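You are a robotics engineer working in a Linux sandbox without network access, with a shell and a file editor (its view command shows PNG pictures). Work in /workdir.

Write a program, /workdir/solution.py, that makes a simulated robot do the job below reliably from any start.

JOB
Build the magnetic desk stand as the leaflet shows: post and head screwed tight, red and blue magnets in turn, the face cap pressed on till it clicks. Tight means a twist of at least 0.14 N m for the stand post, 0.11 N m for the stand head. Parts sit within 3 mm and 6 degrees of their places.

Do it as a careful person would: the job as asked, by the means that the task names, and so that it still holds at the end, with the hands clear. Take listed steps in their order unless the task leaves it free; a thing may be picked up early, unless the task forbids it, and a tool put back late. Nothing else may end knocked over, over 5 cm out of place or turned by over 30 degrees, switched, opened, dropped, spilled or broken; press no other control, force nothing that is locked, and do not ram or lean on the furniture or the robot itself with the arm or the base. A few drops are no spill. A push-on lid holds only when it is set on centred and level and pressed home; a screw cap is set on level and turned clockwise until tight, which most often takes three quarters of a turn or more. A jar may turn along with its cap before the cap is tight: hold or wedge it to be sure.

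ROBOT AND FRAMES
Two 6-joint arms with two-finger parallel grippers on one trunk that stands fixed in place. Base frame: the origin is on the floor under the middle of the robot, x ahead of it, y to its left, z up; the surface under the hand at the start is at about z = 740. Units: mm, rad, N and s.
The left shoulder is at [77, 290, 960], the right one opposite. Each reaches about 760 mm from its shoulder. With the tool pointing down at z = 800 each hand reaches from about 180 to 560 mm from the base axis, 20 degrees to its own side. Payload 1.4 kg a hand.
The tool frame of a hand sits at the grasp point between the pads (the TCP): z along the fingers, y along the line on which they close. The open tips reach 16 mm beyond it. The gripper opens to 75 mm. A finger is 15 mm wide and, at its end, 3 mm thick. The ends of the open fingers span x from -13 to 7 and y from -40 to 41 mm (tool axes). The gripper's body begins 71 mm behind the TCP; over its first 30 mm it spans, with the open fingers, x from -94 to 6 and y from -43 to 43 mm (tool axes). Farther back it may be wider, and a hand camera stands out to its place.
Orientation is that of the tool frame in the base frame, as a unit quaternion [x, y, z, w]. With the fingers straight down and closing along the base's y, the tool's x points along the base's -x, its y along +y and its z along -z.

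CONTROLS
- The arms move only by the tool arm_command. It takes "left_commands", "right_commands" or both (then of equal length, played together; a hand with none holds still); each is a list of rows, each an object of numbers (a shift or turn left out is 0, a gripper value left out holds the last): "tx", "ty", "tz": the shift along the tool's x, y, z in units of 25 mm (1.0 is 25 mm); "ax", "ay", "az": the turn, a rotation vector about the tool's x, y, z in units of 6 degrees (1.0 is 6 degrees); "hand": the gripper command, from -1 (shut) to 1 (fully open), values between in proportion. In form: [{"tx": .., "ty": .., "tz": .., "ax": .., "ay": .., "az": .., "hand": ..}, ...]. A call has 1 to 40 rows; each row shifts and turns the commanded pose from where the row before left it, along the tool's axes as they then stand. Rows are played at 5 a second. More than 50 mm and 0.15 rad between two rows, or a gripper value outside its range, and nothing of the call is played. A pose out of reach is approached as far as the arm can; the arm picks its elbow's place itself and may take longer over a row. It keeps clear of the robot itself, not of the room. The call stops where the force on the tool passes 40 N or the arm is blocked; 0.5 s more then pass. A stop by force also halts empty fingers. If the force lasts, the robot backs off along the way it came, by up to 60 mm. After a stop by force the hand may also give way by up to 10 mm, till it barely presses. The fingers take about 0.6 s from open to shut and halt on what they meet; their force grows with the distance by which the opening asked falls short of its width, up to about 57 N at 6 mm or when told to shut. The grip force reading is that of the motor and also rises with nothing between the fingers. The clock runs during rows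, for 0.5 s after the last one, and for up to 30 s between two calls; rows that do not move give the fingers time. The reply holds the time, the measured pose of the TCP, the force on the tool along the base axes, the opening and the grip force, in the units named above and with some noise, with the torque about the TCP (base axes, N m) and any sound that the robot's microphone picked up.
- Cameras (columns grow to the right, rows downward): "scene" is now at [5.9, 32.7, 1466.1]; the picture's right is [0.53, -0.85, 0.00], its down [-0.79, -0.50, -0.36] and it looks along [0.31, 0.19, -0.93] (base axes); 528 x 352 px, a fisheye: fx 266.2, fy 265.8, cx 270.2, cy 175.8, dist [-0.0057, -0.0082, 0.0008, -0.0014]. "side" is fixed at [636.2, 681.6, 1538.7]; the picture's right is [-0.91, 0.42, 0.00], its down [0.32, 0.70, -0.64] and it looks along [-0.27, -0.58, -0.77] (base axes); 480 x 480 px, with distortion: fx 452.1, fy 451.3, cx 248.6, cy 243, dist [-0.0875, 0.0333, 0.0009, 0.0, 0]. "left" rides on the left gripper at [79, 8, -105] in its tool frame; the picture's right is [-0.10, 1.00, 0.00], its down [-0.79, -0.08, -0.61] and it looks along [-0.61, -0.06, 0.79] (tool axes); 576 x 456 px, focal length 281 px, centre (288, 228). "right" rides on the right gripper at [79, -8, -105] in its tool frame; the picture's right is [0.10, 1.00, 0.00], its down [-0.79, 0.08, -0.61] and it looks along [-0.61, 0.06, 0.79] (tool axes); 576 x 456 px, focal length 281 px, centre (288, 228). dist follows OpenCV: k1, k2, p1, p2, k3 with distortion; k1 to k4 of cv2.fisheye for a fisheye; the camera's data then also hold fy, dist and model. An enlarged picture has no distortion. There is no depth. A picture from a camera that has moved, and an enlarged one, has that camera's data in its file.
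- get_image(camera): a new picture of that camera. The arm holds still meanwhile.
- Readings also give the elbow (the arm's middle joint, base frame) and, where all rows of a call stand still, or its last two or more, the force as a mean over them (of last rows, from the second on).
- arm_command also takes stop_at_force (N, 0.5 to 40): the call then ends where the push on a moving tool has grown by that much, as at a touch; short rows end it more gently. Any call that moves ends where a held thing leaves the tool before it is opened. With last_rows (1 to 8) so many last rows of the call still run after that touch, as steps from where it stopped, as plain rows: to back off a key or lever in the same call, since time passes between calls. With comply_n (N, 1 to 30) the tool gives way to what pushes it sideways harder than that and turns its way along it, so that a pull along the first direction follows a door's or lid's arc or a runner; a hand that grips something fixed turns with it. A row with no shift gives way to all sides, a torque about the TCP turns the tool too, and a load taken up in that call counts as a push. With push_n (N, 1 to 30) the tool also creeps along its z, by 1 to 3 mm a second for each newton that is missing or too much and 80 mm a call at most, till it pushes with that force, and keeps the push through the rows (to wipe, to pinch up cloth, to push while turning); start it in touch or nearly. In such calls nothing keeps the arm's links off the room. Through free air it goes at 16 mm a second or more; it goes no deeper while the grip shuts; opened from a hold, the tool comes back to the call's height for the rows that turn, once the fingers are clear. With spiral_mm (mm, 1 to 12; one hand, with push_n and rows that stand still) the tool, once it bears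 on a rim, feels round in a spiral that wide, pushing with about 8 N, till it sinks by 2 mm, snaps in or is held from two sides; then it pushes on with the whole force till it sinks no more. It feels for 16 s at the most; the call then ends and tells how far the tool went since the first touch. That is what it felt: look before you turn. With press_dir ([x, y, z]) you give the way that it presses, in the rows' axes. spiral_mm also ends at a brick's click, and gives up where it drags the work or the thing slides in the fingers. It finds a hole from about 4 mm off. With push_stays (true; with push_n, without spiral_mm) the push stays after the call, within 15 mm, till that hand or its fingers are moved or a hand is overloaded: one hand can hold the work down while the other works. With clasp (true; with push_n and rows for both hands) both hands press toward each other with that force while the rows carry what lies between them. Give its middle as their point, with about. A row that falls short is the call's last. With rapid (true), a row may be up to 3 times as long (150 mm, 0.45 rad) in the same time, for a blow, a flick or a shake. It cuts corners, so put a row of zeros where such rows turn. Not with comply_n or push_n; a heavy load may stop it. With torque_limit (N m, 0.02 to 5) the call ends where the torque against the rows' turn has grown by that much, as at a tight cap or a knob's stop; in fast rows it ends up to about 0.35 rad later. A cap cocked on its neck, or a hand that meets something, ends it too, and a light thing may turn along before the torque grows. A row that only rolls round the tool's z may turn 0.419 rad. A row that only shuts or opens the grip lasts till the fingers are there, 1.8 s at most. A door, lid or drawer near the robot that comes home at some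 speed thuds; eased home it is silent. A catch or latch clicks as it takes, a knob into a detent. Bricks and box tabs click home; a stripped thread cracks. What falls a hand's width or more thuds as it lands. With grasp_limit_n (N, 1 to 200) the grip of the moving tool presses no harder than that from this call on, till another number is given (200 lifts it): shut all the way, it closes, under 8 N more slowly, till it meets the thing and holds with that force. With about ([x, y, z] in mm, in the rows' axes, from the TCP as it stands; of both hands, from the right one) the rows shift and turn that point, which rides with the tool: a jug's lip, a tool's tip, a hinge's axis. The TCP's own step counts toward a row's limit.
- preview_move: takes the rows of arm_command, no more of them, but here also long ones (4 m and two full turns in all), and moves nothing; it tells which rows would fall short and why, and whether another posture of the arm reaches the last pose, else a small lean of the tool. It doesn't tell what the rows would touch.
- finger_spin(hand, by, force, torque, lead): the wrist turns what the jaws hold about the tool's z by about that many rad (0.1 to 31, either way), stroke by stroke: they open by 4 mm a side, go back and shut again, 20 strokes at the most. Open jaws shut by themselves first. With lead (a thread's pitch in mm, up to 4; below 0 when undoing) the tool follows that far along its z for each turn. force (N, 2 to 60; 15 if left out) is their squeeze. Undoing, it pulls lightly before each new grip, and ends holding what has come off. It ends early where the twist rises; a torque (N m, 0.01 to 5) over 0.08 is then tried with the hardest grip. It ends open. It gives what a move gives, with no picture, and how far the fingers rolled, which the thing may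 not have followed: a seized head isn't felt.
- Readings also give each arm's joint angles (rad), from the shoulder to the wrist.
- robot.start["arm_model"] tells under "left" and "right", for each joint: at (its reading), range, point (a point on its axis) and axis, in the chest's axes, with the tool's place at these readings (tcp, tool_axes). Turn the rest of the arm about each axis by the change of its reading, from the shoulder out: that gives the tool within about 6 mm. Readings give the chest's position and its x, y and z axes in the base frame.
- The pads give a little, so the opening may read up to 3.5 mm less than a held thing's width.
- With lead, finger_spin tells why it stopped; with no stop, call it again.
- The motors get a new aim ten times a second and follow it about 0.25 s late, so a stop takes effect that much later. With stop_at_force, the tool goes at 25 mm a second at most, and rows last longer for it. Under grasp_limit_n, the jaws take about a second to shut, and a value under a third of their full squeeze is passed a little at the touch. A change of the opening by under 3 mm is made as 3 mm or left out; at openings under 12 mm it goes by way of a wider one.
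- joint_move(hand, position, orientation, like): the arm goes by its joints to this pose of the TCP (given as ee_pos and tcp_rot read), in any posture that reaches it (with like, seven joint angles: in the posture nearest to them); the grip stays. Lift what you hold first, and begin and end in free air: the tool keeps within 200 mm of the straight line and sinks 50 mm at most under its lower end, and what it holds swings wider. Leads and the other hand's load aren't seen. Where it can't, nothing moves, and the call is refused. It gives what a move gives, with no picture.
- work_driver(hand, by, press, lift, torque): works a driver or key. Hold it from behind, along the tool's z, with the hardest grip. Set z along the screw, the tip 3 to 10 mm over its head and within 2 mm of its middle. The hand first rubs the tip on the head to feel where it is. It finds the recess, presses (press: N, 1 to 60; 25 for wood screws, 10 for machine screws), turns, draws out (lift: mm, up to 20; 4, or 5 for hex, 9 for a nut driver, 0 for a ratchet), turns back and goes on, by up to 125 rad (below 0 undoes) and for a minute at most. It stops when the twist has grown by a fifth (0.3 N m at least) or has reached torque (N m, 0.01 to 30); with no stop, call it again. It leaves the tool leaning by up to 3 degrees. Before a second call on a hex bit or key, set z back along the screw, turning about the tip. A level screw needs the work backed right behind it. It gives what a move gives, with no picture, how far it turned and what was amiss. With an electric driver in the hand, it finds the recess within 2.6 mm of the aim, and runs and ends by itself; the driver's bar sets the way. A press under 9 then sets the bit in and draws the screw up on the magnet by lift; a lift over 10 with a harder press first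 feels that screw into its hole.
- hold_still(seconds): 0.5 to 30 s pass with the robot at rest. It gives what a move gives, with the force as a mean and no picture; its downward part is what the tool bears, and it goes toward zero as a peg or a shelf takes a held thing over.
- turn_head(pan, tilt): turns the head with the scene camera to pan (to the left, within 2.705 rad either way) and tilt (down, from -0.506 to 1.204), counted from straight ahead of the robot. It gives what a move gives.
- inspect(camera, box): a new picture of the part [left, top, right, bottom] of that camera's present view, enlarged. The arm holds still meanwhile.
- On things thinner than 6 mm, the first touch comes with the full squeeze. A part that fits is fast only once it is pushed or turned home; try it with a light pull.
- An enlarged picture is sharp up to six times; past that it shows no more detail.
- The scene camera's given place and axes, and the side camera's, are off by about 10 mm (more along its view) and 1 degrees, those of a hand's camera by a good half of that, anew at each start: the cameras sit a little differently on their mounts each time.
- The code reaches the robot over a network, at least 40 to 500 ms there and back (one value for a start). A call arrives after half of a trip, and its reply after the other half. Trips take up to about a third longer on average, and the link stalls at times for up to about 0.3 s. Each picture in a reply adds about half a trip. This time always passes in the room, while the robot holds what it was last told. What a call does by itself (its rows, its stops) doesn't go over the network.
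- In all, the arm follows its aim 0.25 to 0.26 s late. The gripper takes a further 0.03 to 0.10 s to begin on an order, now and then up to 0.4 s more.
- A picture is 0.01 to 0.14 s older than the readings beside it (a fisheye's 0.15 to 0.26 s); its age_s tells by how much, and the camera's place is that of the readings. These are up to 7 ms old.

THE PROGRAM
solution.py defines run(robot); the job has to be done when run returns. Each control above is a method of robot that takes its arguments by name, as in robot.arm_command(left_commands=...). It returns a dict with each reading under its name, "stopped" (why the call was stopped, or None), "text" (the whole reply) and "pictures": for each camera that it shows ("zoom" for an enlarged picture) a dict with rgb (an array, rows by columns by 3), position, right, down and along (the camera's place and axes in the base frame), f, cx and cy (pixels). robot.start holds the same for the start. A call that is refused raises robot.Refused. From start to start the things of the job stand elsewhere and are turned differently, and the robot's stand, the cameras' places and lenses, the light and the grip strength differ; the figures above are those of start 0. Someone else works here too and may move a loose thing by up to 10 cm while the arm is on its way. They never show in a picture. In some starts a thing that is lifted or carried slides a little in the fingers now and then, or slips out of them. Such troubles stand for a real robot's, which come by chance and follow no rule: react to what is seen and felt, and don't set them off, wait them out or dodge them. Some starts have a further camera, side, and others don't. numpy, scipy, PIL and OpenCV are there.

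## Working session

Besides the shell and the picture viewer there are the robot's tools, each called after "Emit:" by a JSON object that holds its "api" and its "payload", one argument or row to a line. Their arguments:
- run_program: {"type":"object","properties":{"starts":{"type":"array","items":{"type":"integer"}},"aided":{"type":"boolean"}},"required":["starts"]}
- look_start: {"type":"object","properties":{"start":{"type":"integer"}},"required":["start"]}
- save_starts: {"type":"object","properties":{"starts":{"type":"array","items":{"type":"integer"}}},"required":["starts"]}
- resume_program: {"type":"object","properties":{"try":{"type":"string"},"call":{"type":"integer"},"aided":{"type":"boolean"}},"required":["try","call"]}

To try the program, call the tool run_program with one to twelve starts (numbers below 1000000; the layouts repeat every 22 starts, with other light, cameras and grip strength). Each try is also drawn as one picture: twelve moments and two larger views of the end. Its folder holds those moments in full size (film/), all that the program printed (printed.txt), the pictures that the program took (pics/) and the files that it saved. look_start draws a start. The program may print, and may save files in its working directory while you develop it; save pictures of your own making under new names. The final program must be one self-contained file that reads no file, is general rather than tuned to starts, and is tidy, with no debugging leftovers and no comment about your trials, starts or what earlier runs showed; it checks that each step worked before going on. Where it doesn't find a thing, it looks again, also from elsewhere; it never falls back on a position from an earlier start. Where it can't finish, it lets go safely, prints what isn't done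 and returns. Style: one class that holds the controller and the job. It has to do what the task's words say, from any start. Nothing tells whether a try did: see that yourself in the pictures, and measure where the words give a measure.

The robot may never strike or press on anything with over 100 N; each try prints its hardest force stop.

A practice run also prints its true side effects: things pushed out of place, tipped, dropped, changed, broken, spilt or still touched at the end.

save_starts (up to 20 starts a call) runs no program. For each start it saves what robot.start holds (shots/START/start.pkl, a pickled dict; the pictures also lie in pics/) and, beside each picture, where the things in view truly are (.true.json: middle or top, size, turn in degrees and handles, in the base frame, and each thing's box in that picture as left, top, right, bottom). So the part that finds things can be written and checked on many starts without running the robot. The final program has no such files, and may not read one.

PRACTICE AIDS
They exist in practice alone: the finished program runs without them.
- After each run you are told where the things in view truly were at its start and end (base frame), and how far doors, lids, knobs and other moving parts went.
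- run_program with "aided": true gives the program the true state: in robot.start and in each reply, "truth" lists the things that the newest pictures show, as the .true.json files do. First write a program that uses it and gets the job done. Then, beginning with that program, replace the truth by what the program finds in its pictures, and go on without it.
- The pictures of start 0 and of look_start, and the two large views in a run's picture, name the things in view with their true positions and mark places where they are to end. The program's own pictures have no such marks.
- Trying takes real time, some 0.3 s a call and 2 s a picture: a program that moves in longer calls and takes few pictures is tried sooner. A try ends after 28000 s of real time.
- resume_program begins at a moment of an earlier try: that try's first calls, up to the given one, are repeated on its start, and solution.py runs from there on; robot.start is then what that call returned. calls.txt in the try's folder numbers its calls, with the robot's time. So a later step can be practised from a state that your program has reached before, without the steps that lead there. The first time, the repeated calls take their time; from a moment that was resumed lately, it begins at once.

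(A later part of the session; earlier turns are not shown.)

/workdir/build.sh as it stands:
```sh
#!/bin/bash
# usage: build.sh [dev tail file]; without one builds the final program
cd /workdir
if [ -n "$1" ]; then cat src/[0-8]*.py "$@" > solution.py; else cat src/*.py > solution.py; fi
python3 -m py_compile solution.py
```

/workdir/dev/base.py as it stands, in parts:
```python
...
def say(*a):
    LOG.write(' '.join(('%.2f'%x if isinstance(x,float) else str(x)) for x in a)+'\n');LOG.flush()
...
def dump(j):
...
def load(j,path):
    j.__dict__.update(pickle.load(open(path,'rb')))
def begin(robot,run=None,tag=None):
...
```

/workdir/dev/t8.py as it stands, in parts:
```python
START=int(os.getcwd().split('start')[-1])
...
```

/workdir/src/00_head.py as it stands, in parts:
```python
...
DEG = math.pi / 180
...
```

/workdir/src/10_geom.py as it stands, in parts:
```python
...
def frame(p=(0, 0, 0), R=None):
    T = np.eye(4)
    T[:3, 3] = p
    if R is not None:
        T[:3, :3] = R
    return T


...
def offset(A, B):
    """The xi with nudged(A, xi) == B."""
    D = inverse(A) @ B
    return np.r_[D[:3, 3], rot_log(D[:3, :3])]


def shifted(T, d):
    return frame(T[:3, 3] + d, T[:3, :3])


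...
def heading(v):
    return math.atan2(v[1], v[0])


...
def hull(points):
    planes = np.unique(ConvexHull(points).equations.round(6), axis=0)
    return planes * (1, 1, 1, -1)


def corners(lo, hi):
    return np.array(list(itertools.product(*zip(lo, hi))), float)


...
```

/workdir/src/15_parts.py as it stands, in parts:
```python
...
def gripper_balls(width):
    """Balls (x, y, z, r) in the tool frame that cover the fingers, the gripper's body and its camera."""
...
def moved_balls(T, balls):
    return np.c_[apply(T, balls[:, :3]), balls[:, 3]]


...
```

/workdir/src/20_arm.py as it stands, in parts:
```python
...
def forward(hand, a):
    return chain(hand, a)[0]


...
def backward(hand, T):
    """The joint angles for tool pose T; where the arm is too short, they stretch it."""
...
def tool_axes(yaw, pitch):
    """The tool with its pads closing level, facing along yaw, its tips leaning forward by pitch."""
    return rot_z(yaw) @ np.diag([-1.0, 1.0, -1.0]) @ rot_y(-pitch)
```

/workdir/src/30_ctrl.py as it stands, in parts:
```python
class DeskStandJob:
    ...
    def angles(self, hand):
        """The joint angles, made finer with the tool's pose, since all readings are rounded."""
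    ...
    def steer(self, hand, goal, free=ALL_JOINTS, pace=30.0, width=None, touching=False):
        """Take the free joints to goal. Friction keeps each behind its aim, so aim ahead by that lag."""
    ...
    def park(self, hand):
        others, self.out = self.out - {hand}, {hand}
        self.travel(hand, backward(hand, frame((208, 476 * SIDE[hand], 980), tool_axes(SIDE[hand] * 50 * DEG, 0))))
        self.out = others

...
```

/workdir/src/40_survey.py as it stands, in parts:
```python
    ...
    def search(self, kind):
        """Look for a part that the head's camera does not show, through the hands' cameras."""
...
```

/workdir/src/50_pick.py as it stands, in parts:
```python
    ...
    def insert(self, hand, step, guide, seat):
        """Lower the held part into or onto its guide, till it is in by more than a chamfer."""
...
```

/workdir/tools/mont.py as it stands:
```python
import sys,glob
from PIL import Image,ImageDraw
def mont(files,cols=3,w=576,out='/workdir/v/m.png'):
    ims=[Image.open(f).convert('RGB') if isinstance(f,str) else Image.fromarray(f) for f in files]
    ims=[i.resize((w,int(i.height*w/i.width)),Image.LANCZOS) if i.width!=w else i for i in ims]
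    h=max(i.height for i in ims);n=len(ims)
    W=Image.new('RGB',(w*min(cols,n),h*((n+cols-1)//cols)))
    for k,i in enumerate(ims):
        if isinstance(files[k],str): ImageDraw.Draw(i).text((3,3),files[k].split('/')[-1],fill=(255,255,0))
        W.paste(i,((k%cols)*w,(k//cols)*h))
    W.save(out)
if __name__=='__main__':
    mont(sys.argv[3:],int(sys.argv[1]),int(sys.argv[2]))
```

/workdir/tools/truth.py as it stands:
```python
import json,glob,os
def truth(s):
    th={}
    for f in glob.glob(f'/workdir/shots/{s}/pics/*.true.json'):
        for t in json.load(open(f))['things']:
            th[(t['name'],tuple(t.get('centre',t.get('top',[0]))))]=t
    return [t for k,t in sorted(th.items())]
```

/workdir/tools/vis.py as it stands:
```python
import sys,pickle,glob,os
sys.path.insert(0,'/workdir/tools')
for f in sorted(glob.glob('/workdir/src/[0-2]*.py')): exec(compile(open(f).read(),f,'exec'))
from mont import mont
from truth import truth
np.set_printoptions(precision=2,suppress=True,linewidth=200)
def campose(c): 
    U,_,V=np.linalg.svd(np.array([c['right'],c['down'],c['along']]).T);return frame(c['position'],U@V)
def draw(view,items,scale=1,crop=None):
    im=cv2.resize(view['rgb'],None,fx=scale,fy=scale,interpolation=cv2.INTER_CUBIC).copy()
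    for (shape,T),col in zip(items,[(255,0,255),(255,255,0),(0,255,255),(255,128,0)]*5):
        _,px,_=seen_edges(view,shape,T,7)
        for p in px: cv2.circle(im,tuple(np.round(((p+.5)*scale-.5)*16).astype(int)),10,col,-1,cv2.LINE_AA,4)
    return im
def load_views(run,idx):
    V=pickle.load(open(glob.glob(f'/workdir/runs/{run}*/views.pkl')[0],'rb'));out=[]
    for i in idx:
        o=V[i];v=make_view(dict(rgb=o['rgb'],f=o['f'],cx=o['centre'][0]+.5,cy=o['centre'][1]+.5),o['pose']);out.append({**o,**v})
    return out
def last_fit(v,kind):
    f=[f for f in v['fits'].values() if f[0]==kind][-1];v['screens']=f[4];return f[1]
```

View /workdir/runs/026_start3/film.png

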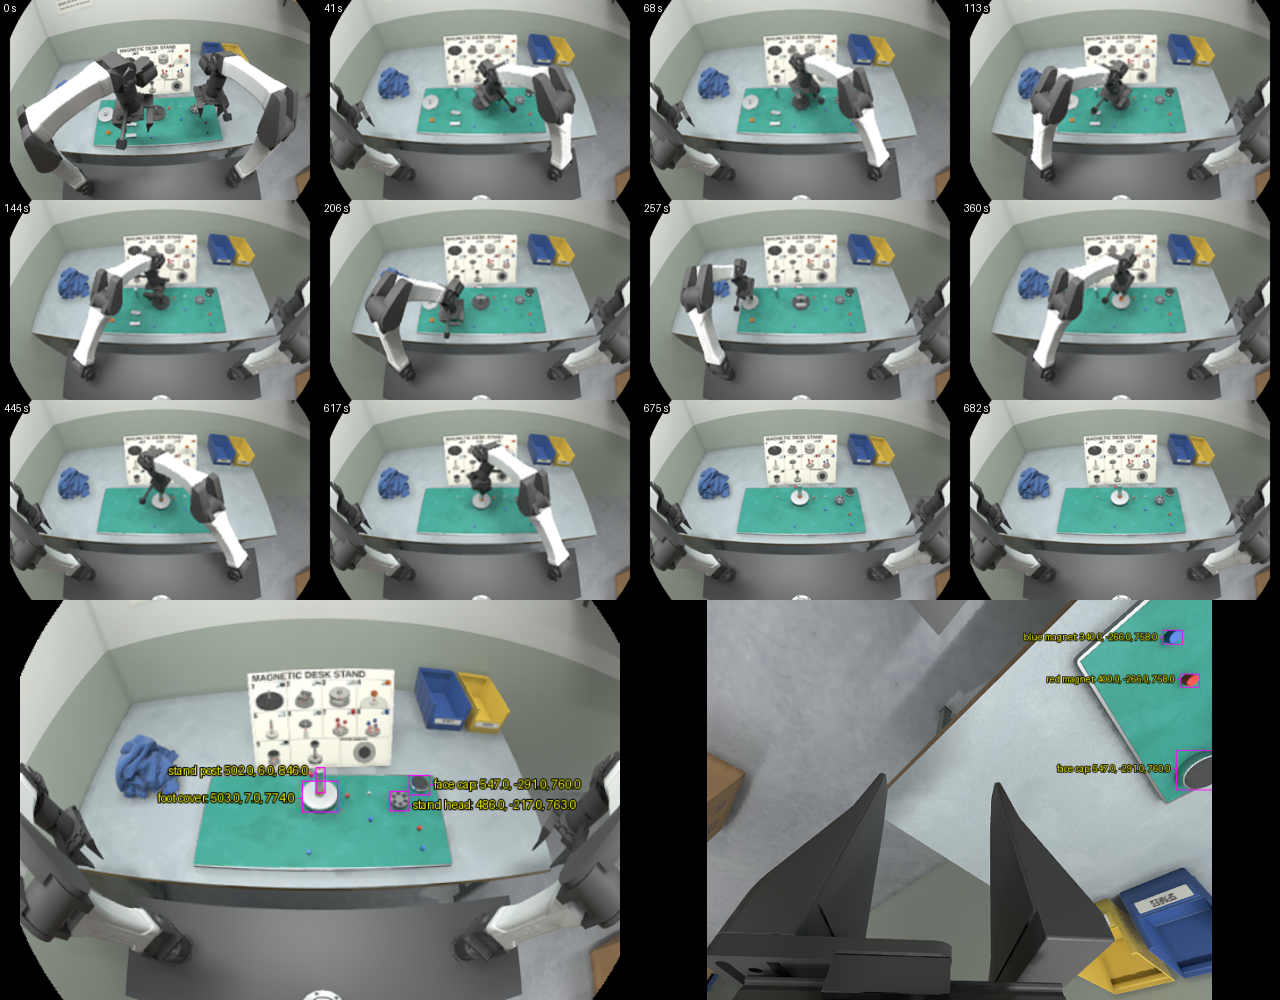

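```bash
cd /workdir && cat > dev/t9.py <<'E'
def row(A,B):
    s=offset(A,B);return dict(zip(("tx","ty","tz","ax","ay","az"),map(float,np.r_[s[:3]/25,s[3:]/(6*DEG)])))
def run(robot):
    j=begin(robot);h='left';r=j.robot
    j.bench=[hull(corners((100,-900,0),(1000,900,860)))]
    j.park('right');j.out={'left'}
    home=backward(h,frame((400,300,930),tool_axes(0,0)))
    j.steer(h,home)
    if START==0:
      for opts,rw in((dict(torque_limit=.02),{'az':.001}),(dict(stop_at_force=.5),{'tz':.001}),(dict(torque_limit=.02),{'az':.02}),(dict(stop_at_force=.5),{'tz':-.01}),(dict(torque_limit=.02),{'az':.2}),(dict(stop_at_force=.5),{'tz':-.1})):
        for k in range(3):
            a=j.angles(h);t=j.now['t']
            j.now=r.r.arm_command(left_commands=[rw,{q:-v for q,v in rw.items()}]*10 if k==2 else [rw]*10,**opts)
            say(opts,rw,'stopped:',j.now['stopped'],(j.angles(h)-a)/DEG,j.now['t']-t)
      say(j.now['text'])
      return
    rng=np.random.default_rng(START);out=[]
    for k in range(150):
        y,z,yaw,pitch=rng.uniform(-100,520),rng.uniform(765,1020),rng.uniform(-100,100)*DEG,rng.uniform(-30,40)*DEG
        R=tool_axes(yaw+heading((250,y-300)),pitch);A=frame((400,y,z),R);B=frame((60,y,z),R)
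        try:t=r.r.preview_move(left_commands=[row(forward(h,j.aim[h]),A),row(A,B)])['text']
        except r.Refused as e:t='REFUSED '+str(e)
        out.append((A,B,t))
        if k<6:say(y,z,yaw/DEG,pitch/DEG,t)
    pickle.dump(out,open('probe.pkl','wb'))
E
./build.sh dev/base.py dev/t9.py
```

```text
(no output)
```

Emit:
{"api": "run_program", "payload": {
  "starts": [0,1,2]
}}

```text
start 0: the program crashed; ended at 10 s after 3 calls; force stops 0; side effects: none; picture: runs/027_start0/film.png
truly, at the start (base frame, mm): ballast weight middle [345.0, 185.0, 759.0], turned -87.0 degrees; ballast weight middle [410.0, 185.0, 759.0], turned -94.0 degrees; foot cover middle [530.0, 374.0, 764.0], turned -153.0 degrees; trim ring middle [365.0, 315.0, 757.0], turned -90.0 degrees; red magnet middle [608.0, 64.0, 746.0], turned 130.0 degrees; blue magnet middle [437.0, -108.0, 758.0], turned 151.0 degrees; red magnet middle [411.0, -69.0, 758.0], turned 22.0 degrees; blue magnet middle [298.0, -106.0, 758.0], turned -91.0 degrees; red magnet middle [400.0, -216.0, 758.0], turned -90.0 degrees; blue magnet middle [340.0, -216.0, 758.0], turned -90.0 degrees; stand post middle [515.0, 185.0, 800.0], turned -90.0 degrees; stand head middle [543.0, -94.0, 763.0], turned 141.0 degrees; face cap middle [572.0, -243.0, 760.0], turned -43.0 degrees; desk stand pallet middle [440.0, 50.0, 751.0], turned -90.0 degrees; stand foot middle [480.0, 50.0, 780.0], turned -90.0 degrees
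truly, at the end (base frame, mm): ballast weight middle [345.0, 185.0, 759.0], turned -87.0 degrees; ballast weight middle [410.0, 185.0, 759.0], turned -94.0 degrees; foot cover middle [530.0, 374.0, 764.0], turned -153.0 degrees; trim ring middle [365.0, 315.0, 757.0], turned -90.0 degrees; red magnet middle [608.0, 64.0, 746.0], turned 130.0 degrees; blue magnet middle [437.0, -108.0, 758.0], turned 151.0 degrees; red magnet middle [411.0, -69.0, 758.0], turned 22.0 degrees; blue magnet middle [298.0, -106.0, 758.0], turned -91.0 degrees; red magnet middle [400.0, -216.0, 758.0], turned -90.0 degrees; blue magnet middle [340.0, -216.0, 758.0], turned -90.0 degrees; stand post middle [515.0, 185.0, 800.0], turned -90.0 degrees; stand head middle [543.0, -94.0, 763.0], turned 141.0 degrees; face cap middle [572.0, -243.0, 760.0], turned -43.0 degrees; desk stand pallet middle [440.0, 50.0, 751.0], turned -90.0 degrees; stand foot middle [480.0, 50.0, 780.0], turned -90.0 degrees; blue t-shirt middle [607.0, 653.0, 784.0], its own corners (two of the hem, then the upper outer ends) [[513.0, 645.0, 743.0], [617.0, 671.0, 742.0], [526.0, 528.0, 752.0], [539.0, 712.0, 741.0]], the middle of its top edge [716.0, 621.0, 744.0], 12% lying open
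Traceback (most recent call last):
  File "solution.py", line 1750, in run
    if START==0:
       ^^^^^
NameError: name 'START' is not defined. Did you mean: 'STATE'?

start 1: the program crashed; ended at 8 s after 3 calls; force stops 0; side effects: none; picture: runs/027_start1/film.png
truly, at the start (base frame, mm): ballast weight middle [345.0, 235.0, 759.0], turned -87.0 degrees; ballast weight middle [410.0, 235.0, 759.0], turned -94.0 degrees; foot cover middle [512.0, 409.0, 764.0], turned 100.0 degrees; trim ring middle [365.0, 365.0, 757.0], turned -90.0 degrees; red magnet middle [337.0, -135.0, 758.0], turned -90.0 degrees; blue magnet middle [433.0, -108.0, 758.0], turned 5.0 degrees; red magnet middle [556.0, 24.0, 758.0], turned 118.0 degrees; blue magnet middle [478.0, -124.0, 758.0], turned -85.0 degrees; red magnet middle [400.0, -166.0, 758.0], turned -90.0 degrees; blue magnet middle [340.0, -166.0, 758.0], turned -90.0 degrees; stand post middle [515.0, 235.0, 800.0], turned -90.0 degrees; stand head middle [541.0, -53.0, 763.0], turned -108.0 degrees; face cap middle [565.0, -218.0, 760.0], turned 143.0 degrees; desk stand pallet middle [440.0, 100.0, 751.0], turned -90.0 degrees; stand foot middle [480.0, 100.0, 780.0], turned -90.0 degrees
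truly, at the end (base frame, mm): ballast weight middle [345.0, 235.0, 759.0], turned -87.0 degrees; ballast weight middle [410.0, 235.0, 759.0], turned -94.0 degrees; foot cover middle [512.0, 409.0, 764.0], turned 100.0 degrees; trim ring middle [365.0, 365.0, 757.0], turned -90.0 degrees; red magnet middle [337.0, -135.0, 758.0], turned -90.0 degrees; blue magnet middle [433.0, -108.0, 758.0], turned 5.0 degrees; red magnet middle [556.0, 24.0, 758.0], turned 118.0 degrees; blue magnet middle [478.0, -124.0, 758.0], turned -85.0 degrees; red magnet middle [400.0, -166.0, 758.0], turned -90.0 degrees; blue magnet middle [340.0, -166.0, 758.0], turned -90.0 degrees; stand post middle [515.0, 235.0, 800.0], turned -90.0 degrees; stand head middle [541.0, -53.0, 763.0], turned -108.0 degrees; face cap middle [565.0, -218.0, 760.0], turned 143.0 degrees; desk stand pallet middle [440.0, 100.0, 751.0], turned -90.0 degrees; stand foot middle [480.0, 100.0, 780.0], turned -90.0 degrees; desk stand leaflet middle [727.0, 130.0, 873.0], turned -85.0 degrees
Traceback (most recent call last):
  File "solution.py", line 1750, in run
    if START==0:
       ^^^^^
NameError: name 'START' is not defined. Did you mean: 'STATE'?

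start 2: the program crashed; ended at 10 s after 3 calls; force stops 0; side effects: none; picture: runs/027_start2/film.png
truly, at the start (base frame, mm): ballast weight middle [295.0, 235.0, 759.0], turned -87.0 degrees; ballast weight middle [360.0, 235.0, 759.0], turned -94.0 degrees; foot cover middle [409.0, 428.0, 764.0], turned -118.0 degrees; trim ring middle [315.0, 365.0, 757.0], turned -90.0 degrees; red magnet middle [442.0, 176.0, 758.0], turned 128.0 degrees; blue magnet middle [247.0, 145.0, 758.0], turned -106.0 degrees; red magnet middle [299.0, -120.0, 758.0], turned -17.0 degrees; blue magnet middle [261.0, 15.0, 758.0], turned -84.0 degrees; red magnet middle [350.0, -166.0, 758.0], turned -90.0 degrees; blue magnet middle [290.0, -166.0, 758.0], turned -90.0 degrees; stand post middle [465.0, 235.0, 800.0], turned -90.0 degrees; stand head middle [221.0, 80.0, 755.0], turned 62.0 degrees; face cap middle [465.0, -165.0, 760.0], turned -90.0 degrees; stand foot middle [430.0, 100.0, 780.0], turned -90.0 degrees; desk stand pallet middle [390.0, 100.0, 751.0], turned -90.0 degrees; desk stand leaflet middle [708.0, 95.0, 873.0], turned -84.0 degrees
truly, at the end (base frame, mm): ballast weight middle [295.0, 235.0, 759.0], turned -87.0 degrees; ballast weight middle [360.0, 235.0, 759.0], turned -94.0 degrees; foot cover middle [409.0, 428.0, 764.0], turned -118.0 degrees; trim ring middle [315.0, 365.0, 757.0], turned -90.0 degrees; red magnet middle [442.0, 176.0, 758.0], turned 128.0 degrees; blue magnet middle [247.0, 145.0, 758.0], turned -106.0 degrees; red magnet middle [299.0, -120.0, 758.0], turned -17.0 degrees; blue magnet middle [261.0, 15.0, 758.0], turned -84.0 degrees; blue magnet middle [290.0, -166.0, 758.0], turned -90.0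 degrees; stand post middle [465.0, 235.0, 800.0], turned -90.0 degrees; stand head middle [221.0, 80.0, 755.0], turned 62.0 degrees; face cap middle [465.0, -165.0, 760.0], turned -90.0 degrees; stand foot middle [430.0, 100.0, 780.0], turned -90.0 degrees; desk stand pallet middle [390.0, 100.0, 751.0], turned -90.0 degrees; desk stand leaflet middle [708.0, 95.0, 873.0], turned -84.0 degrees
Traceback (most recent call last):
  File "solution.py", line 1750, in run
    if START==0:
       ^^^^^
NameError: name 'START' is not defined. Did you mean: 'STATE'?
```

```bash
cd /workdir && cut -c1-330 runs/027_start0/log.txt; cut -c1-500 runs/027_start1/log.txt
```

```text
(no output)
```

```bash
cd /workdir && echo "START=int(os.getcwd().split('start')[-1])" >> dev/base.py && ./build.sh dev/base.py dev/t9.py
```

```text
(no output)
```

Emit:
{"api": "run_program", "payload": {
  "starts": [0,1,2],
  "aided": true
}}

```text
start 0: the program ran to its end; ended at 68 s after 21 calls; force stops 0; side effects: none; picture: runs/028_start0/film.png
truly, at the start (base frame, mm): ballast weight middle [345.0, 185.0, 759.0], turned -87.0 degrees; ballast weight middle [410.0, 185.0, 759.0], turned -94.0 degrees; foot cover middle [530.0, 374.0, 764.0], turned -153.0 degrees; trim ring middle [365.0, 315.0, 757.0], turned -90.0 degrees; red magnet middle [608.0, 64.0, 746.0], turned 130.0 degrees; blue magnet middle [437.0, -108.0, 758.0], turned 151.0 degrees; red magnet middle [411.0, -69.0, 758.0], turned 22.0 degrees; blue magnet middle [298.0, -106.0, 758.0], turned -91.0 degrees; red magnet middle [400.0, -216.0, 758.0], turned -90.0 degrees; blue magnet middle [340.0, -216.0, 758.0], turned -90.0 degrees; stand post middle [515.0, 185.0, 800.0], turned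 -90.0 degrees; stand head middle [543.0, -94.0, 763.0], turned 141.0 degrees; face cap middle [572.0, -243.0, 760.0], turned -43.0 degrees; desk stand pallet middle [440.0, 50.0, 751.0], turned -90.0 degrees; stand foot middle [480.0, 50.0, 780.0], turned -90.0 degrees
truly, at the end (base frame, mm): ballast weight middle [345.0, 185.0, 759.0], turned -87.0 degrees; ballast weight middle [410.0, 185.0, 759.0], turned -94.0 degrees; foot cover middle [530.0, 374.0, 764.0], turned -153.0 degrees; trim ring middle [365.0, 315.0, 757.0], turned -90.0 degrees; red magnet middle [608.0, 64.0, 746.0], turned 130.0 degrees; blue magnet middle [437.0, -108.0, 758.0], turned 151.0 degrees; red magnet middle [411.0, -69.0, 758.0], turned 22.0 degrees; blue magnet middle [298.0, -106.0, 758.0], turned -91.0 degrees; red magnet middle [400.0, -216.0, 758.0], turned -90.0 degrees; blue magnet middle [340.0, -216.0, 758.0], turned -90.0 degrees; stand post middle [515.0, 185.0, 800.0], turned -90.0 degrees; stand head middle [543.0, -94.0, 763.0], turned 141.0 degrees; face cap middle [572.0, -243.0, 760.0], turned -43.0 degrees; desk stand pallet middle [440.0, 50.0, 751.0], turned -90.0 degrees; stand foot middle [480.0, 50.0, 780.0], turned -90.0 degrees; blue t-shirt middle [607.0, 653.0, 784.0], its own corners (two of the hem, then the upper outer ends) [[513.0, 645.0, 743.0], [617.0, 671.0, 742.0], [526.0, 528.0, 752.0], [539.0, 712.0, 741.0]], the middle of its top edge [716.0, 621.0, 744.0], 12% lying open

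start 1: the program ran to its end; ended at 52 s after 153 calls; force stops 0; side effects: none; picture: runs/028_start1/film.png
truly, at the start (base frame, mm): ballast weight middle [345.0, 235.0, 759.0], turned -87.0 degrees; ballast weight middle [410.0, 235.0, 759.0], turned -94.0 degrees; foot cover middle [512.0, 409.0, 764.0], turned 100.0 degrees; trim ring middle [365.0, 365.0, 757.0], turned -90.0 degrees; red magnet middle [337.0, -135.0, 758.0], turned -90.0 degrees; blue magnet middle [433.0, -108.0, 758.0], turned 5.0 degrees; red magnet middle [556.0, 24.0, 758.0], turned 118.0 degrees; blue magnet middle [478.0, -124.0, 758.0], turned -85.0 degrees; red magnet middle [400.0, -166.0, 758.0], turned -90.0 degrees; blue magnet middle [340.0, -166.0, 758.0], turned -90.0 degrees; stand post middle [515.0, 235.0, 800.0], turned -90.0 degrees; stand head middle [541.0, -53.0, 763.0], turned -108.0 degrees; face cap middle [565.0, -218.0, 760.0], turned 143.0 degrees; desk stand pallet middle [440.0, 100.0, 751.0], turned -90.0 degrees; stand foot middle [480.0, 100.0, 780.0], turned -90.0 degrees
truly, at the end (base frame, mm): ballast weight middle [345.0, 235.0, 759.0], turned -87.0 degrees; ballast weight middle [410.0, 235.0, 759.0], turned -94.0 degrees; foot cover middle [512.0, 409.0, 764.0], turned 100.0 degrees; trim ring middle [365.0, 365.0, 757.0], turned -90.0 degrees; red magnet middle [337.0, -135.0, 758.0], turned -90.0 degrees; blue magnet middle [433.0, -108.0, 758.0], turned 5.0 degrees; red magnet middle [556.0, 24.0, 758.0], turned 118.0 degrees; blue magnet middle [478.0, -124.0, 758.0], turned -85.0 degrees; red magnet middle [400.0, -166.0, 758.0], turned -90.0 degrees; blue magnet middle [340.0, -166.0, 758.0], turned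 -90.0 degrees; stand post middle [515.0, 235.0, 800.0], turned -90.0 degrees; stand head middle [541.0, -53.0, 763.0], turned -108.0 degrees; face cap middle [565.0, -218.0, 760.0], turned 143.0 degrees; desk stand pallet middle [440.0, 100.0, 751.0], turned -90.0 degrees; stand foot middle [480.0, 100.0, 780.0], turned -90.0 degrees; desk stand leaflet middle [727.0, 130.0, 873.0], turned -85.0 degrees

start 2: the program ran to its end; ended at 38 s after 153 calls; force stops 0; side effects: none; picture: runs/028_start2/film.png
truly, at the start (base frame, mm): ballast weight middle [295.0, 235.0, 759.0], turned -87.0 degrees; ballast weight middle [360.0, 235.0, 759.0], turned -94.0 degrees; foot cover middle [409.0, 428.0, 764.0], turned -118.0 degrees; trim ring middle [315.0, 365.0, 757.0], turned -90.0 degrees; red magnet middle [442.0, 176.0, 758.0], turned 128.0 degrees; blue magnet middle [247.0, 145.0, 758.0], turned -106.0 degrees; red magnet middle [299.0, -120.0, 758.0], turned -17.0 degrees; blue magnet middle [261.0, 15.0, 758.0], turned -84.0 degrees; red magnet middle [350.0, -166.0, 758.0], turned -90.0 degrees; blue magnet middle [290.0, -166.0, 758.0], turned -90.0 degrees; stand post middle [465.0, 235.0, 800.0], turned -90.0 degrees; stand head middle [221.0, 80.0, 755.0], turned 62.0 degrees; face cap middle [465.0, -165.0, 760.0], turned -90.0 degrees; stand foot middle [430.0, 100.0, 780.0], turned -90.0 degrees; desk stand pallet middle [390.0, 100.0, 751.0], turned -90.0 degrees; desk stand leaflet middle [708.0, 95.0, 873.0], turned -84.0 degrees
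truly, at the end (base frame, mm): ballast weight middle [295.0, 235.0, 759.0], turned -87.0 degrees; ballast weight middle [360.0, 235.0, 759.0], turned -94.0 degrees; foot cover middle [409.0, 428.0, 764.0], turned -118.0 degrees; trim ring middle [315.0, 365.0, 757.0], turned -90.0 degrees; red magnet middle [442.0, 176.0, 758.0], turned 128.0 degrees; blue magnet middle [247.0, 145.0, 758.0], turned -106.0 degrees; red magnet middle [299.0, -120.0, 758.0], turned -17.0 degrees; blue magnet middle [261.0, 15.0, 758.0], turned -84.0 degrees; blue magnet middle [290.0, -166.0, 758.0], turned -90.0 degrees; stand post middle [465.0, 235.0, 800.0], turned -90.0 degrees; stand head middle [221.0, 80.0, 755.0], turned 62.0 degrees; face cap middle [465.0, -165.0, 760.0], turned -90.0 degrees; stand foot middle [430.0, 100.0, 780.0], turned -90.0 degrees; desk stand pallet middle [390.0, 100.0, 751.0], turned -90.0 degrees; desk stand leaflet middle [708.0, 95.0, 873.0], turned -84.0 degrees
```

```bash
cd /workdir && cut -c1-330 runs/028_start0/log.txt; cut -c1-500 runs/028_start1/log.txt
```

```text
{'torque_limit': 0.02} {'az': 0.001} stopped: None [-0.04  0.13 -0.26 -0.03 -0.03 -0.01] 2.80
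{'torque_limit': 0.02} {'az': 0.001} stopped: None [-0.01 -0.01  0.01 -0.13  0.03 -0.  ] 2.80
{'torque_limit': 0.02} {'az': 0.001} stopped: None [-0.    0.02  0.01 -0.06  0.    0.  ] 4.80
{'stop_at_force': 0.5} {'tz': 0.001} stopped: None [-0.    0.   -0.01 -0.01 -0.    0.  ] 2.80
{'stop_at_force': 0.5} {'tz': 0.001} stopped: None [0. 0. 0. 0. 0. 0.] 3.00
{'stop_at_force': 0.5} {'tz': 0.001} stopped: None [0. 0. 0. 0. 0. 0.] 4.80
{'torque_limit': 0.02} {'az': 0.02} stopped: None [ 0.    0.01  0.02  0.   -0.12  1.11] 3.60
{'torque_limit': 0.02} {'az': 0.02} stopped: None [-0.03 -0.    0.    0.   -0.01  0.98] 3.00
{'torque_limit': 0.02} {'az': 0.02} stopped: None [ 0.02  0.   -0.01 -0.1   0.01  0.42] 4.80
{'stop_at_force': 0.5} {'tz': -0.01} stopped: None [ 0.   -0.05 -0.1   0.11 -0.   -0.  ] 2.80
{'stop_at_force': 0.5} {'tz': -0.01} stopped: None [-0.07  0.03 -0.49  0.05  0.01 -0.02] 2.80
{'stop_at_force': 0.5} {'tz': -0.01} stopped: None [-0.02 -0.03  0.02 -0.05 -0.01 -0.01] 4.90
{'torque_limit': 0.02} {'az': 0.2} stopped: None [-1.06  0.07 -0.14  0.08 -0.   10.12] 2.80
{'torque_limit': 0.02} {'az': 0.2} stopped: None [-1.25 -0.01 -0.11  0.   -0.02 10.57] 2.80
{'torque_limit': 0.02} {'az': 0.2} stopped: None [-0.24  0.04  0.51 -0.12  0.24  1.08] 4.80
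{'stop_at_force': 0.5} {'tz': -0.1} stopped: stopped in row 3 (left hand): the force on the tool changed by as much as was asked; the commanded pose now lies on the row's line, as far along as the tool got [ 0.16 -0.01  0.03  0.12 -0.11 -0.02] 1.50
{'stop_at_force': 0.5} {'tz': -0.1} stopped: stopped in row 4 (left hand): the force on the tool changed by as much as was asked; the commanded pose now lies on the row's line, as far along as the tool got [0.01 0.   0.   0.   0.   0.  ] 1.50
{'stop_at_force': 0.5} {'tz': -0.1} stopped: stopped in row 4 (left hand): the force on the tool changed by as much as was asked; the commanded pose now lies on the row's line, as far along as the tool got [-0.05 -0.02  0.03 -0.06 -0.01  0.01] 1.50
t: 67.8
left_ee_pos: [407.3, 304.3, 932.6]
left_tcp_rot: [0.233, 0.973, 0.003, 0.005]
left_wrist_force: [-0.2, 0.2, -0.5]
left_moment: [0.03, 0.01, -0.02]
left_gripper_width: 75.1
left_finger_force: 0.0
left_joint angles: [0.042, 0.443, 0.0, 1.468, 1.218, 1.576, -0.426]
left_elbow: [193.0, 294.0, 1199.1]
right_ee_pos: [207.2, -473.9, 978.1]
right_tcp_rot: [0.42, 0.907, 0.002, -0.003]
right_wrist_force: [-0.6, 0.2, -0.4]
right_moment: [0.0, -0.03, 0.03]
right_gripper_width: 75.1
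right_finger_force: 0.1
right_joint angles: [-0.867, 0.005, 0.0, 1.831, 1.314, 1.571, 0.0]
right_elbow: [73.9, -316.0, 1224.1]
left joints allow a turn about the tool's z of: [1.571, -2.618]
chest position: [0.0, 0.1, 960.1]
chest axes: [[1.0, 0.0, 0.0], [0.0, 1.0, 0.0], [0.0, 0.0, 1.0]]
head pan, tilt: [0.562, 1.201]
stopped in row 4 (left hand): the force on the tool changed by as much as was asked; the commanded pose now lies on the row's line, as far along as the tool got
217.33 1007.37 -71.17 36.41 left hand would fall short: row 2 (row 2: joint 4 at its end (1 is at the shoulder); short by 86.0 mm and 0.0 rad; another posture of the arm reaches the last pose)
93.34 872.95 65.54 -1.36 left hand would fall short: row 2 (row 2: the arm would meet the robot's body; short by 127.0 mm and 0.0 rad; no clear posture reaches the last pose from here)
240.75 772.03 50.70 7.67 left hand would fall short: row 2 (row 2: the arm would meet the robot's body; short by 152.0 mm and 0.0 rad; no clear posture reaches the last pose from here)
104.43 966.05 -39.36 1.74 every row is in reach
-16.89 867.79 -59.31 -11.64 left hand would fall short: row 2 (row 2: the arm would meet the robot's body; short by 145.0 mm and 0.0 rad; no clear posture reaches the last pose from here)
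365.23 836.50 -2.96 38.65 left hand would fall short: row 2 (row 2: the arm would meet the robot's body; short by 197.0 mm and 0.0 rad; no clear posture reaches the last pose from here)
```

```bash
cd /workdir && cat > /tmp/b1.py <<'E'
import pickle,sys,re
sys.path.insert(0,'/workdir/tools')
from vis import *
np.set_printoptions(precision=0,suppress=True,linewidth=200)
P=sum([pickle.load(open(f'/workdir/runs/028_start{s}/probe.pkl','rb')) for s in (1,2)],[])
import collections
C=collections.Counter()
D=[]
for A,B,t in P:
    m=re.search(r'row 2: ([^;]*); short by ([\d.]+) mm and ([\d.]+)',t)
    if 'row 1' in t:C['row1']+=1;continue
    if not m:C['ok']+=1;D.append((A,B,None));continue
    C[m.group(1)[:20]]+=1
    if 'body' in m.group(1):D.append((A,shifted(B,(float(m.group(2)),0,0)),True))
    else:D.append((A,shifted(B,(float(m.group(2)),0,0)),False))
print(C)
pickle.dump(D,open('/tmp/body.pkl','wb'))
rows=[]
for A,T,b in D:
    if b:
        balls=moved_balls(T,gripper_balls(75));i=np.argmin(balls[:,0]-balls[:,3]);a=backward('left',T)
        rows.append((*T[:3,3],*balls[i,:3],balls[i,0]-balls[i,3],(balls[:,2]-balls[:,3]).min(),*(a[:3]/DEG)))
rows=np.array(rows);rows=rows[np.argsort(rows[:,2])]
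for r in rows[::3]:print(r)
E
python3 /tmp/b1.py
```

```text
Counter({'the arm would meet t': 169, 'row1': 62, 'ok': 45, 'joint 4 at its end (': 19, 'joint 6 at its end (': 4, "the arm can't take t": 1})
[289. -35. 766. 188. -79. 845. 172. 748. -57.  42.  97.]
[298.  70. 767. 185.  89. 839. 169. 749. -46.  25. 128.]
[226. 281. 775. 164. 268. 833. 160. 758. -32.  15. 149.]
[226. 417. 778. 163. 452. 861. 159. 761.  26.   1. 158.]
[178.  86. 779. 105.  81. 894.  89. 763. -49.  20. 134.]
[239. 412. 781. 161. 518. 817. 145. 764.  50.  15. 143.]
[231. 219. 782. 165. 210. 835. 161. 765. -28.   4. 151.]
[218. 123. 787. 163.  92. 846. 159. 771. -51.  25. 124.]
[279.  40. 789. 179. -22. 857. 163. 772. -54.  28. 115.]
[228. -34. 792. 160. -36. 878. 156. 774. -57.  26. 121.]
[279. 154. 796. 178. 228. 849. 162. 778. -33.   1. 154.]
[197. 221. 798. 101. 234. 893.  85. 781. -28.  -6. 156.]
[233. 381. 798. 165. 353. 842. 161. 781.   9.  -8. 160.]
[183. 173. 802. 149. 175. 934. 133. 786. -25.  22. 134.]
[265. -53. 804. 175. -71. 865. 171. 788. -65.  42.  87.]
[314. 223. 806. 191. 188. 853. 175. 789. -25.   1. 151.]
[181. 100. 811. 134. 101. 939. 118. 795. -41.  21. 127.]
[210. 439. 815. 154. 493. 927. 138. 799.  29.   1. 146.]
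[213.  12. 817. 121. -47. 898. 105. 800. -63.  23. 115.]
[198. 341. 820. 108. 376. 916.  92. 803.  12. -16. 156.]
[225. 431. 821. 120. 505. 865. 104. 804.  54.  -0. 145.]
[201. 453. 827. 135. 494. 938. 119. 810.  34.   1. 142.]
[221. 436. 828. 137. 479. 883. 133. 811.  52.   3. 139.]
[225. 385. 829. 151. 397. 871. 147. 812.  47.   2. 142.]
[221.  27. 831. 143. 122. 889. 127. 813. -60.   6. 136.]
[201. 399. 833.  84. 437. 891.  68. 816.  47. -21. 156.]
[257. 365. 837. 127. 346. 870. 111. 820.  22. -33. 168.]
[215. 281. 837. 152. 356. 888. 148. 821.  15. -14. 153.]
[177. 173. 842. 115. 170. 963.  99. 826. -35.   4. 136.]
[224. 223. 844. 117. 297. 883. 101. 827. -19. -41. 167.]
[209.  76. 845. 145.  81. 901. 141. 828. -57.   7. 128.]
[209. 224. 848. 147. 233. 906. 143. 831.  -3. -17. 152.]
[192. 402. 852. 146. 384. 979. 130. 836.  35.  11. 128.]
[204. 149. 855. 153. 187. 912. 149. 838. -20.  -5. 145.]
[203. -27. 857. 119. -24. 928. 115. 840. -68.  23. 104.]
[212. 178. 859. 131. 113. 896. 127. 842. -58.   7. 131.]
[195. 402. 860. 116. 452. 958. 100. 843.  29. -16. 146.]
[178. 135. 865.  76. 121. 953.  60. 848. -52. -11. 140.]
[205. -17. 868. 118. -69. 911. 114. 851. -73.  37.  85.]
[187.  93. 873. 112.  66. 983.  96. 857. -48.   1. 129.]
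[199. 305. 875. 133. 302. 929. 129. 858.   3. -29. 149.]
[176. 364. 878.  78. 447. 923.  62. 861.  53. -29. 150.]
[125. 411. 887.  52. 491. 906.  48. 871.  77.   8. 130.]
[  96.  138.  894.   57.   99. 1018.   41.  877.  -48.  -32.  151.]
[199. 206. 898. 108. 239. 994.  92. 881. -33. -19. 138.]
[135.  29. 908.   6.  18. 949. -10. 891. -87.   6. 117.]
[134. 163. 912.  74. 182. 970.  70. 896. -49. -30. 142.]
[ 160.  220.  916.  105.  157. 1023.   89.  900.  -20.  -32.  142.]
[  63.  475.  924.   31.  492. 1055.   15.  907.   53.  -31.  147.]
[277. 243. 926. 149. 270. 964. 133. 909. -15. -36. 146.]
[182. 301. 939.  94. 209. 988.  78. 922. -23. -45. 142.]
[ 158.  272.  951.  107.  232. 1006.  103.  935.  -44.   -9.  129.]
[154. 249. 962.  80. 176. 997.  76. 945. -60. -20. 130.]
[ 137.  214.  965.   71.  313. 1031.   55.  948.  -45.  -50.  137.]
[  93.  193.  969.   -6.  192. 1062.  -22.  952.  -65.  -36.  131.]
[ 133.  254.  979.   66.  267. 1030.   62.  962.  -19.  -49.  132.]
[ 124.  -24. 1011.    2.   -2. 1067.  -14.  994.  -85.    7.   90.]
```

```bash
cd /workdir && cat > /tmp/b2.py <<'E'
import pickle,sys,re
sys.path.insert(0,'/workdir/tools')
from vis import *
from scipy.optimize import minimize
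np.set_printoptions(precision=0,suppress=True,linewidth=200)
D=pickle.load(open('/tmp/body.pkl','rb'))
Bs=[moved_balls(T,gripper_balls(75)) for A,T,b in D];isb=np.array([b is True for _,_,b in D])
def cl(b,p):
    X0,Z0,R,Z1,Rm,cx,xm=p
    dx,dz=b[:,0]-X0,b[:,2]-Z0
    d1=np.maximum(dx,dz)
    d2=np.maximum(np.hypot(b[:,0]-cx,b[:,1]-300)-R,b[:,2]-Z1)
    d3=np.hypot(b[:,0]-xm,b[:,1])-Rm
    return np.array([(d-b[:,3]).min() for d in(d1,d2,d3)])
def cost(p):
    c=np.array([cl(b,p).min() for b in Bs])
    e=np.where(isb,c,np.minimum(c,0));return np.log1p((e/6)**2).sum()
best=None
for p0 in ([160,850,60,1000,60,60,0],[160,880,80,1050,40,60,0],[150,830,70,980,70,50,-20]):
    r=minimize(cost,p0,method='Nelder-Mead',options=dict(maxfev=900,initial_simplex=np.r_[[p0],p0+15*np.eye(7)]))
    print(r.x,r.fun)
    if best is None or r.fun<best.fun:best=r
p=best.x
c=np.array([cl(b,p) for b in Bs]);m=c.min(1)
print(np.percentile(m[isb],[0,5,25,50,75,90,95,100]),np.percentile(m[~isb],[0,5,25]))
for i in np.argsort(-m*isb)[:22]:
    T=D[i][1];print(T[:3,3],c[i],backward('left',T)/DEG)
E
python3 /tmp/b2.py
```

```text
[163. 855.  68. 987. -11.  51.  43.] 96.9035726092207
[ 163.  855.   20. 1079.  -10.   92.   25.] 140.2089077059136
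[163. 855.  68. 987.  59.  51. -71.] 94.43963574990053
[-33. -11.  -2.   0.   2.   7.  10.  22.] [-96. -25.   6.]
[ 96. -71. 929.] [ 58. 252.  22.] [-98.  42.  67.  86.  19.  50.]
[137. 214. 965.] [ 93.  21. 166.] [-45. -50. 137.  70.  -6.  14.]
[277. 243. 926.] [ 83.  18. 274.] [-15. -36. 146.  33.  -1.   1.]
[125. 411. 887.] [ 16.  27. 358.] [ 77.   8. 130.  69.  -9. -18.]
[260. 203. 923.] [ 72.  16. 243.] [-28. -35. 146.  34.   4.  -6.]
[140.  93. 901.] [ 28.  15. 106.] [-69. -30. 148.  31.   1.  -2.]
[314. 223. 806.] [ 12.  95. 244.] [-25.   1. 151.   4.  22. -39.]
[320. 261. 817.] [ 11.  58. 288.] [-11.  -7. 158.  -7.   7. -10.]
[318.  26. 822.] [ 10. 235. 185.] [-56.  24. 117.  25.  35. -65.]
[259. 221. 938.] [ 78.   9. 253.] [-23. -36. 142.  40.   2.  -3.]
[289. -35. 766.] [  9. 274. 196.] [-57.  42.  97.  40.  17. -84.]
[193. 329. 851.] [ 12.   9. 304.] [ 12.   4. 137.  54.   0.   1.]
[201. 342. 814.] [ 15.   9. 306.] [ 18.   7. 142.  41.  -0.  -2.]
[201. 365. 911.] [ 40.   8. 290.] [ 27. -20. 136.  59.   1. -11.]
[265. -53. 804.] [  8. 280. 193.] [-65.  42.  87.  50.  -2.  61.]
[260.  43. 782.] [  8. 204. 183.] [-60.  34. 109.  40.   4.  52.]
[254. 392. 778.] [  7.  88. 382.] [ 27.   8. 147.  25.  13. -89.]
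[ 63. 475. 924.] [ 52.   6. 340.] [ 53. -31. 147.  63.  22.  95.]
[ 83. 117. 958.] [86. 83.  6.] [-96.   4. 112.  81.   8.  26.]
[298.  70. 767.] [  6. 155. 196.] [-46.  25. 128.   9.  11. -30.]
[256.  59. 806.] [  6. 194. 181.] [-60.  31. 109.  46.   6.  48.]
[234. -54. 783.] [  5. 257. 177.] [-58.  36. 105.  34. -28.  77.]
```

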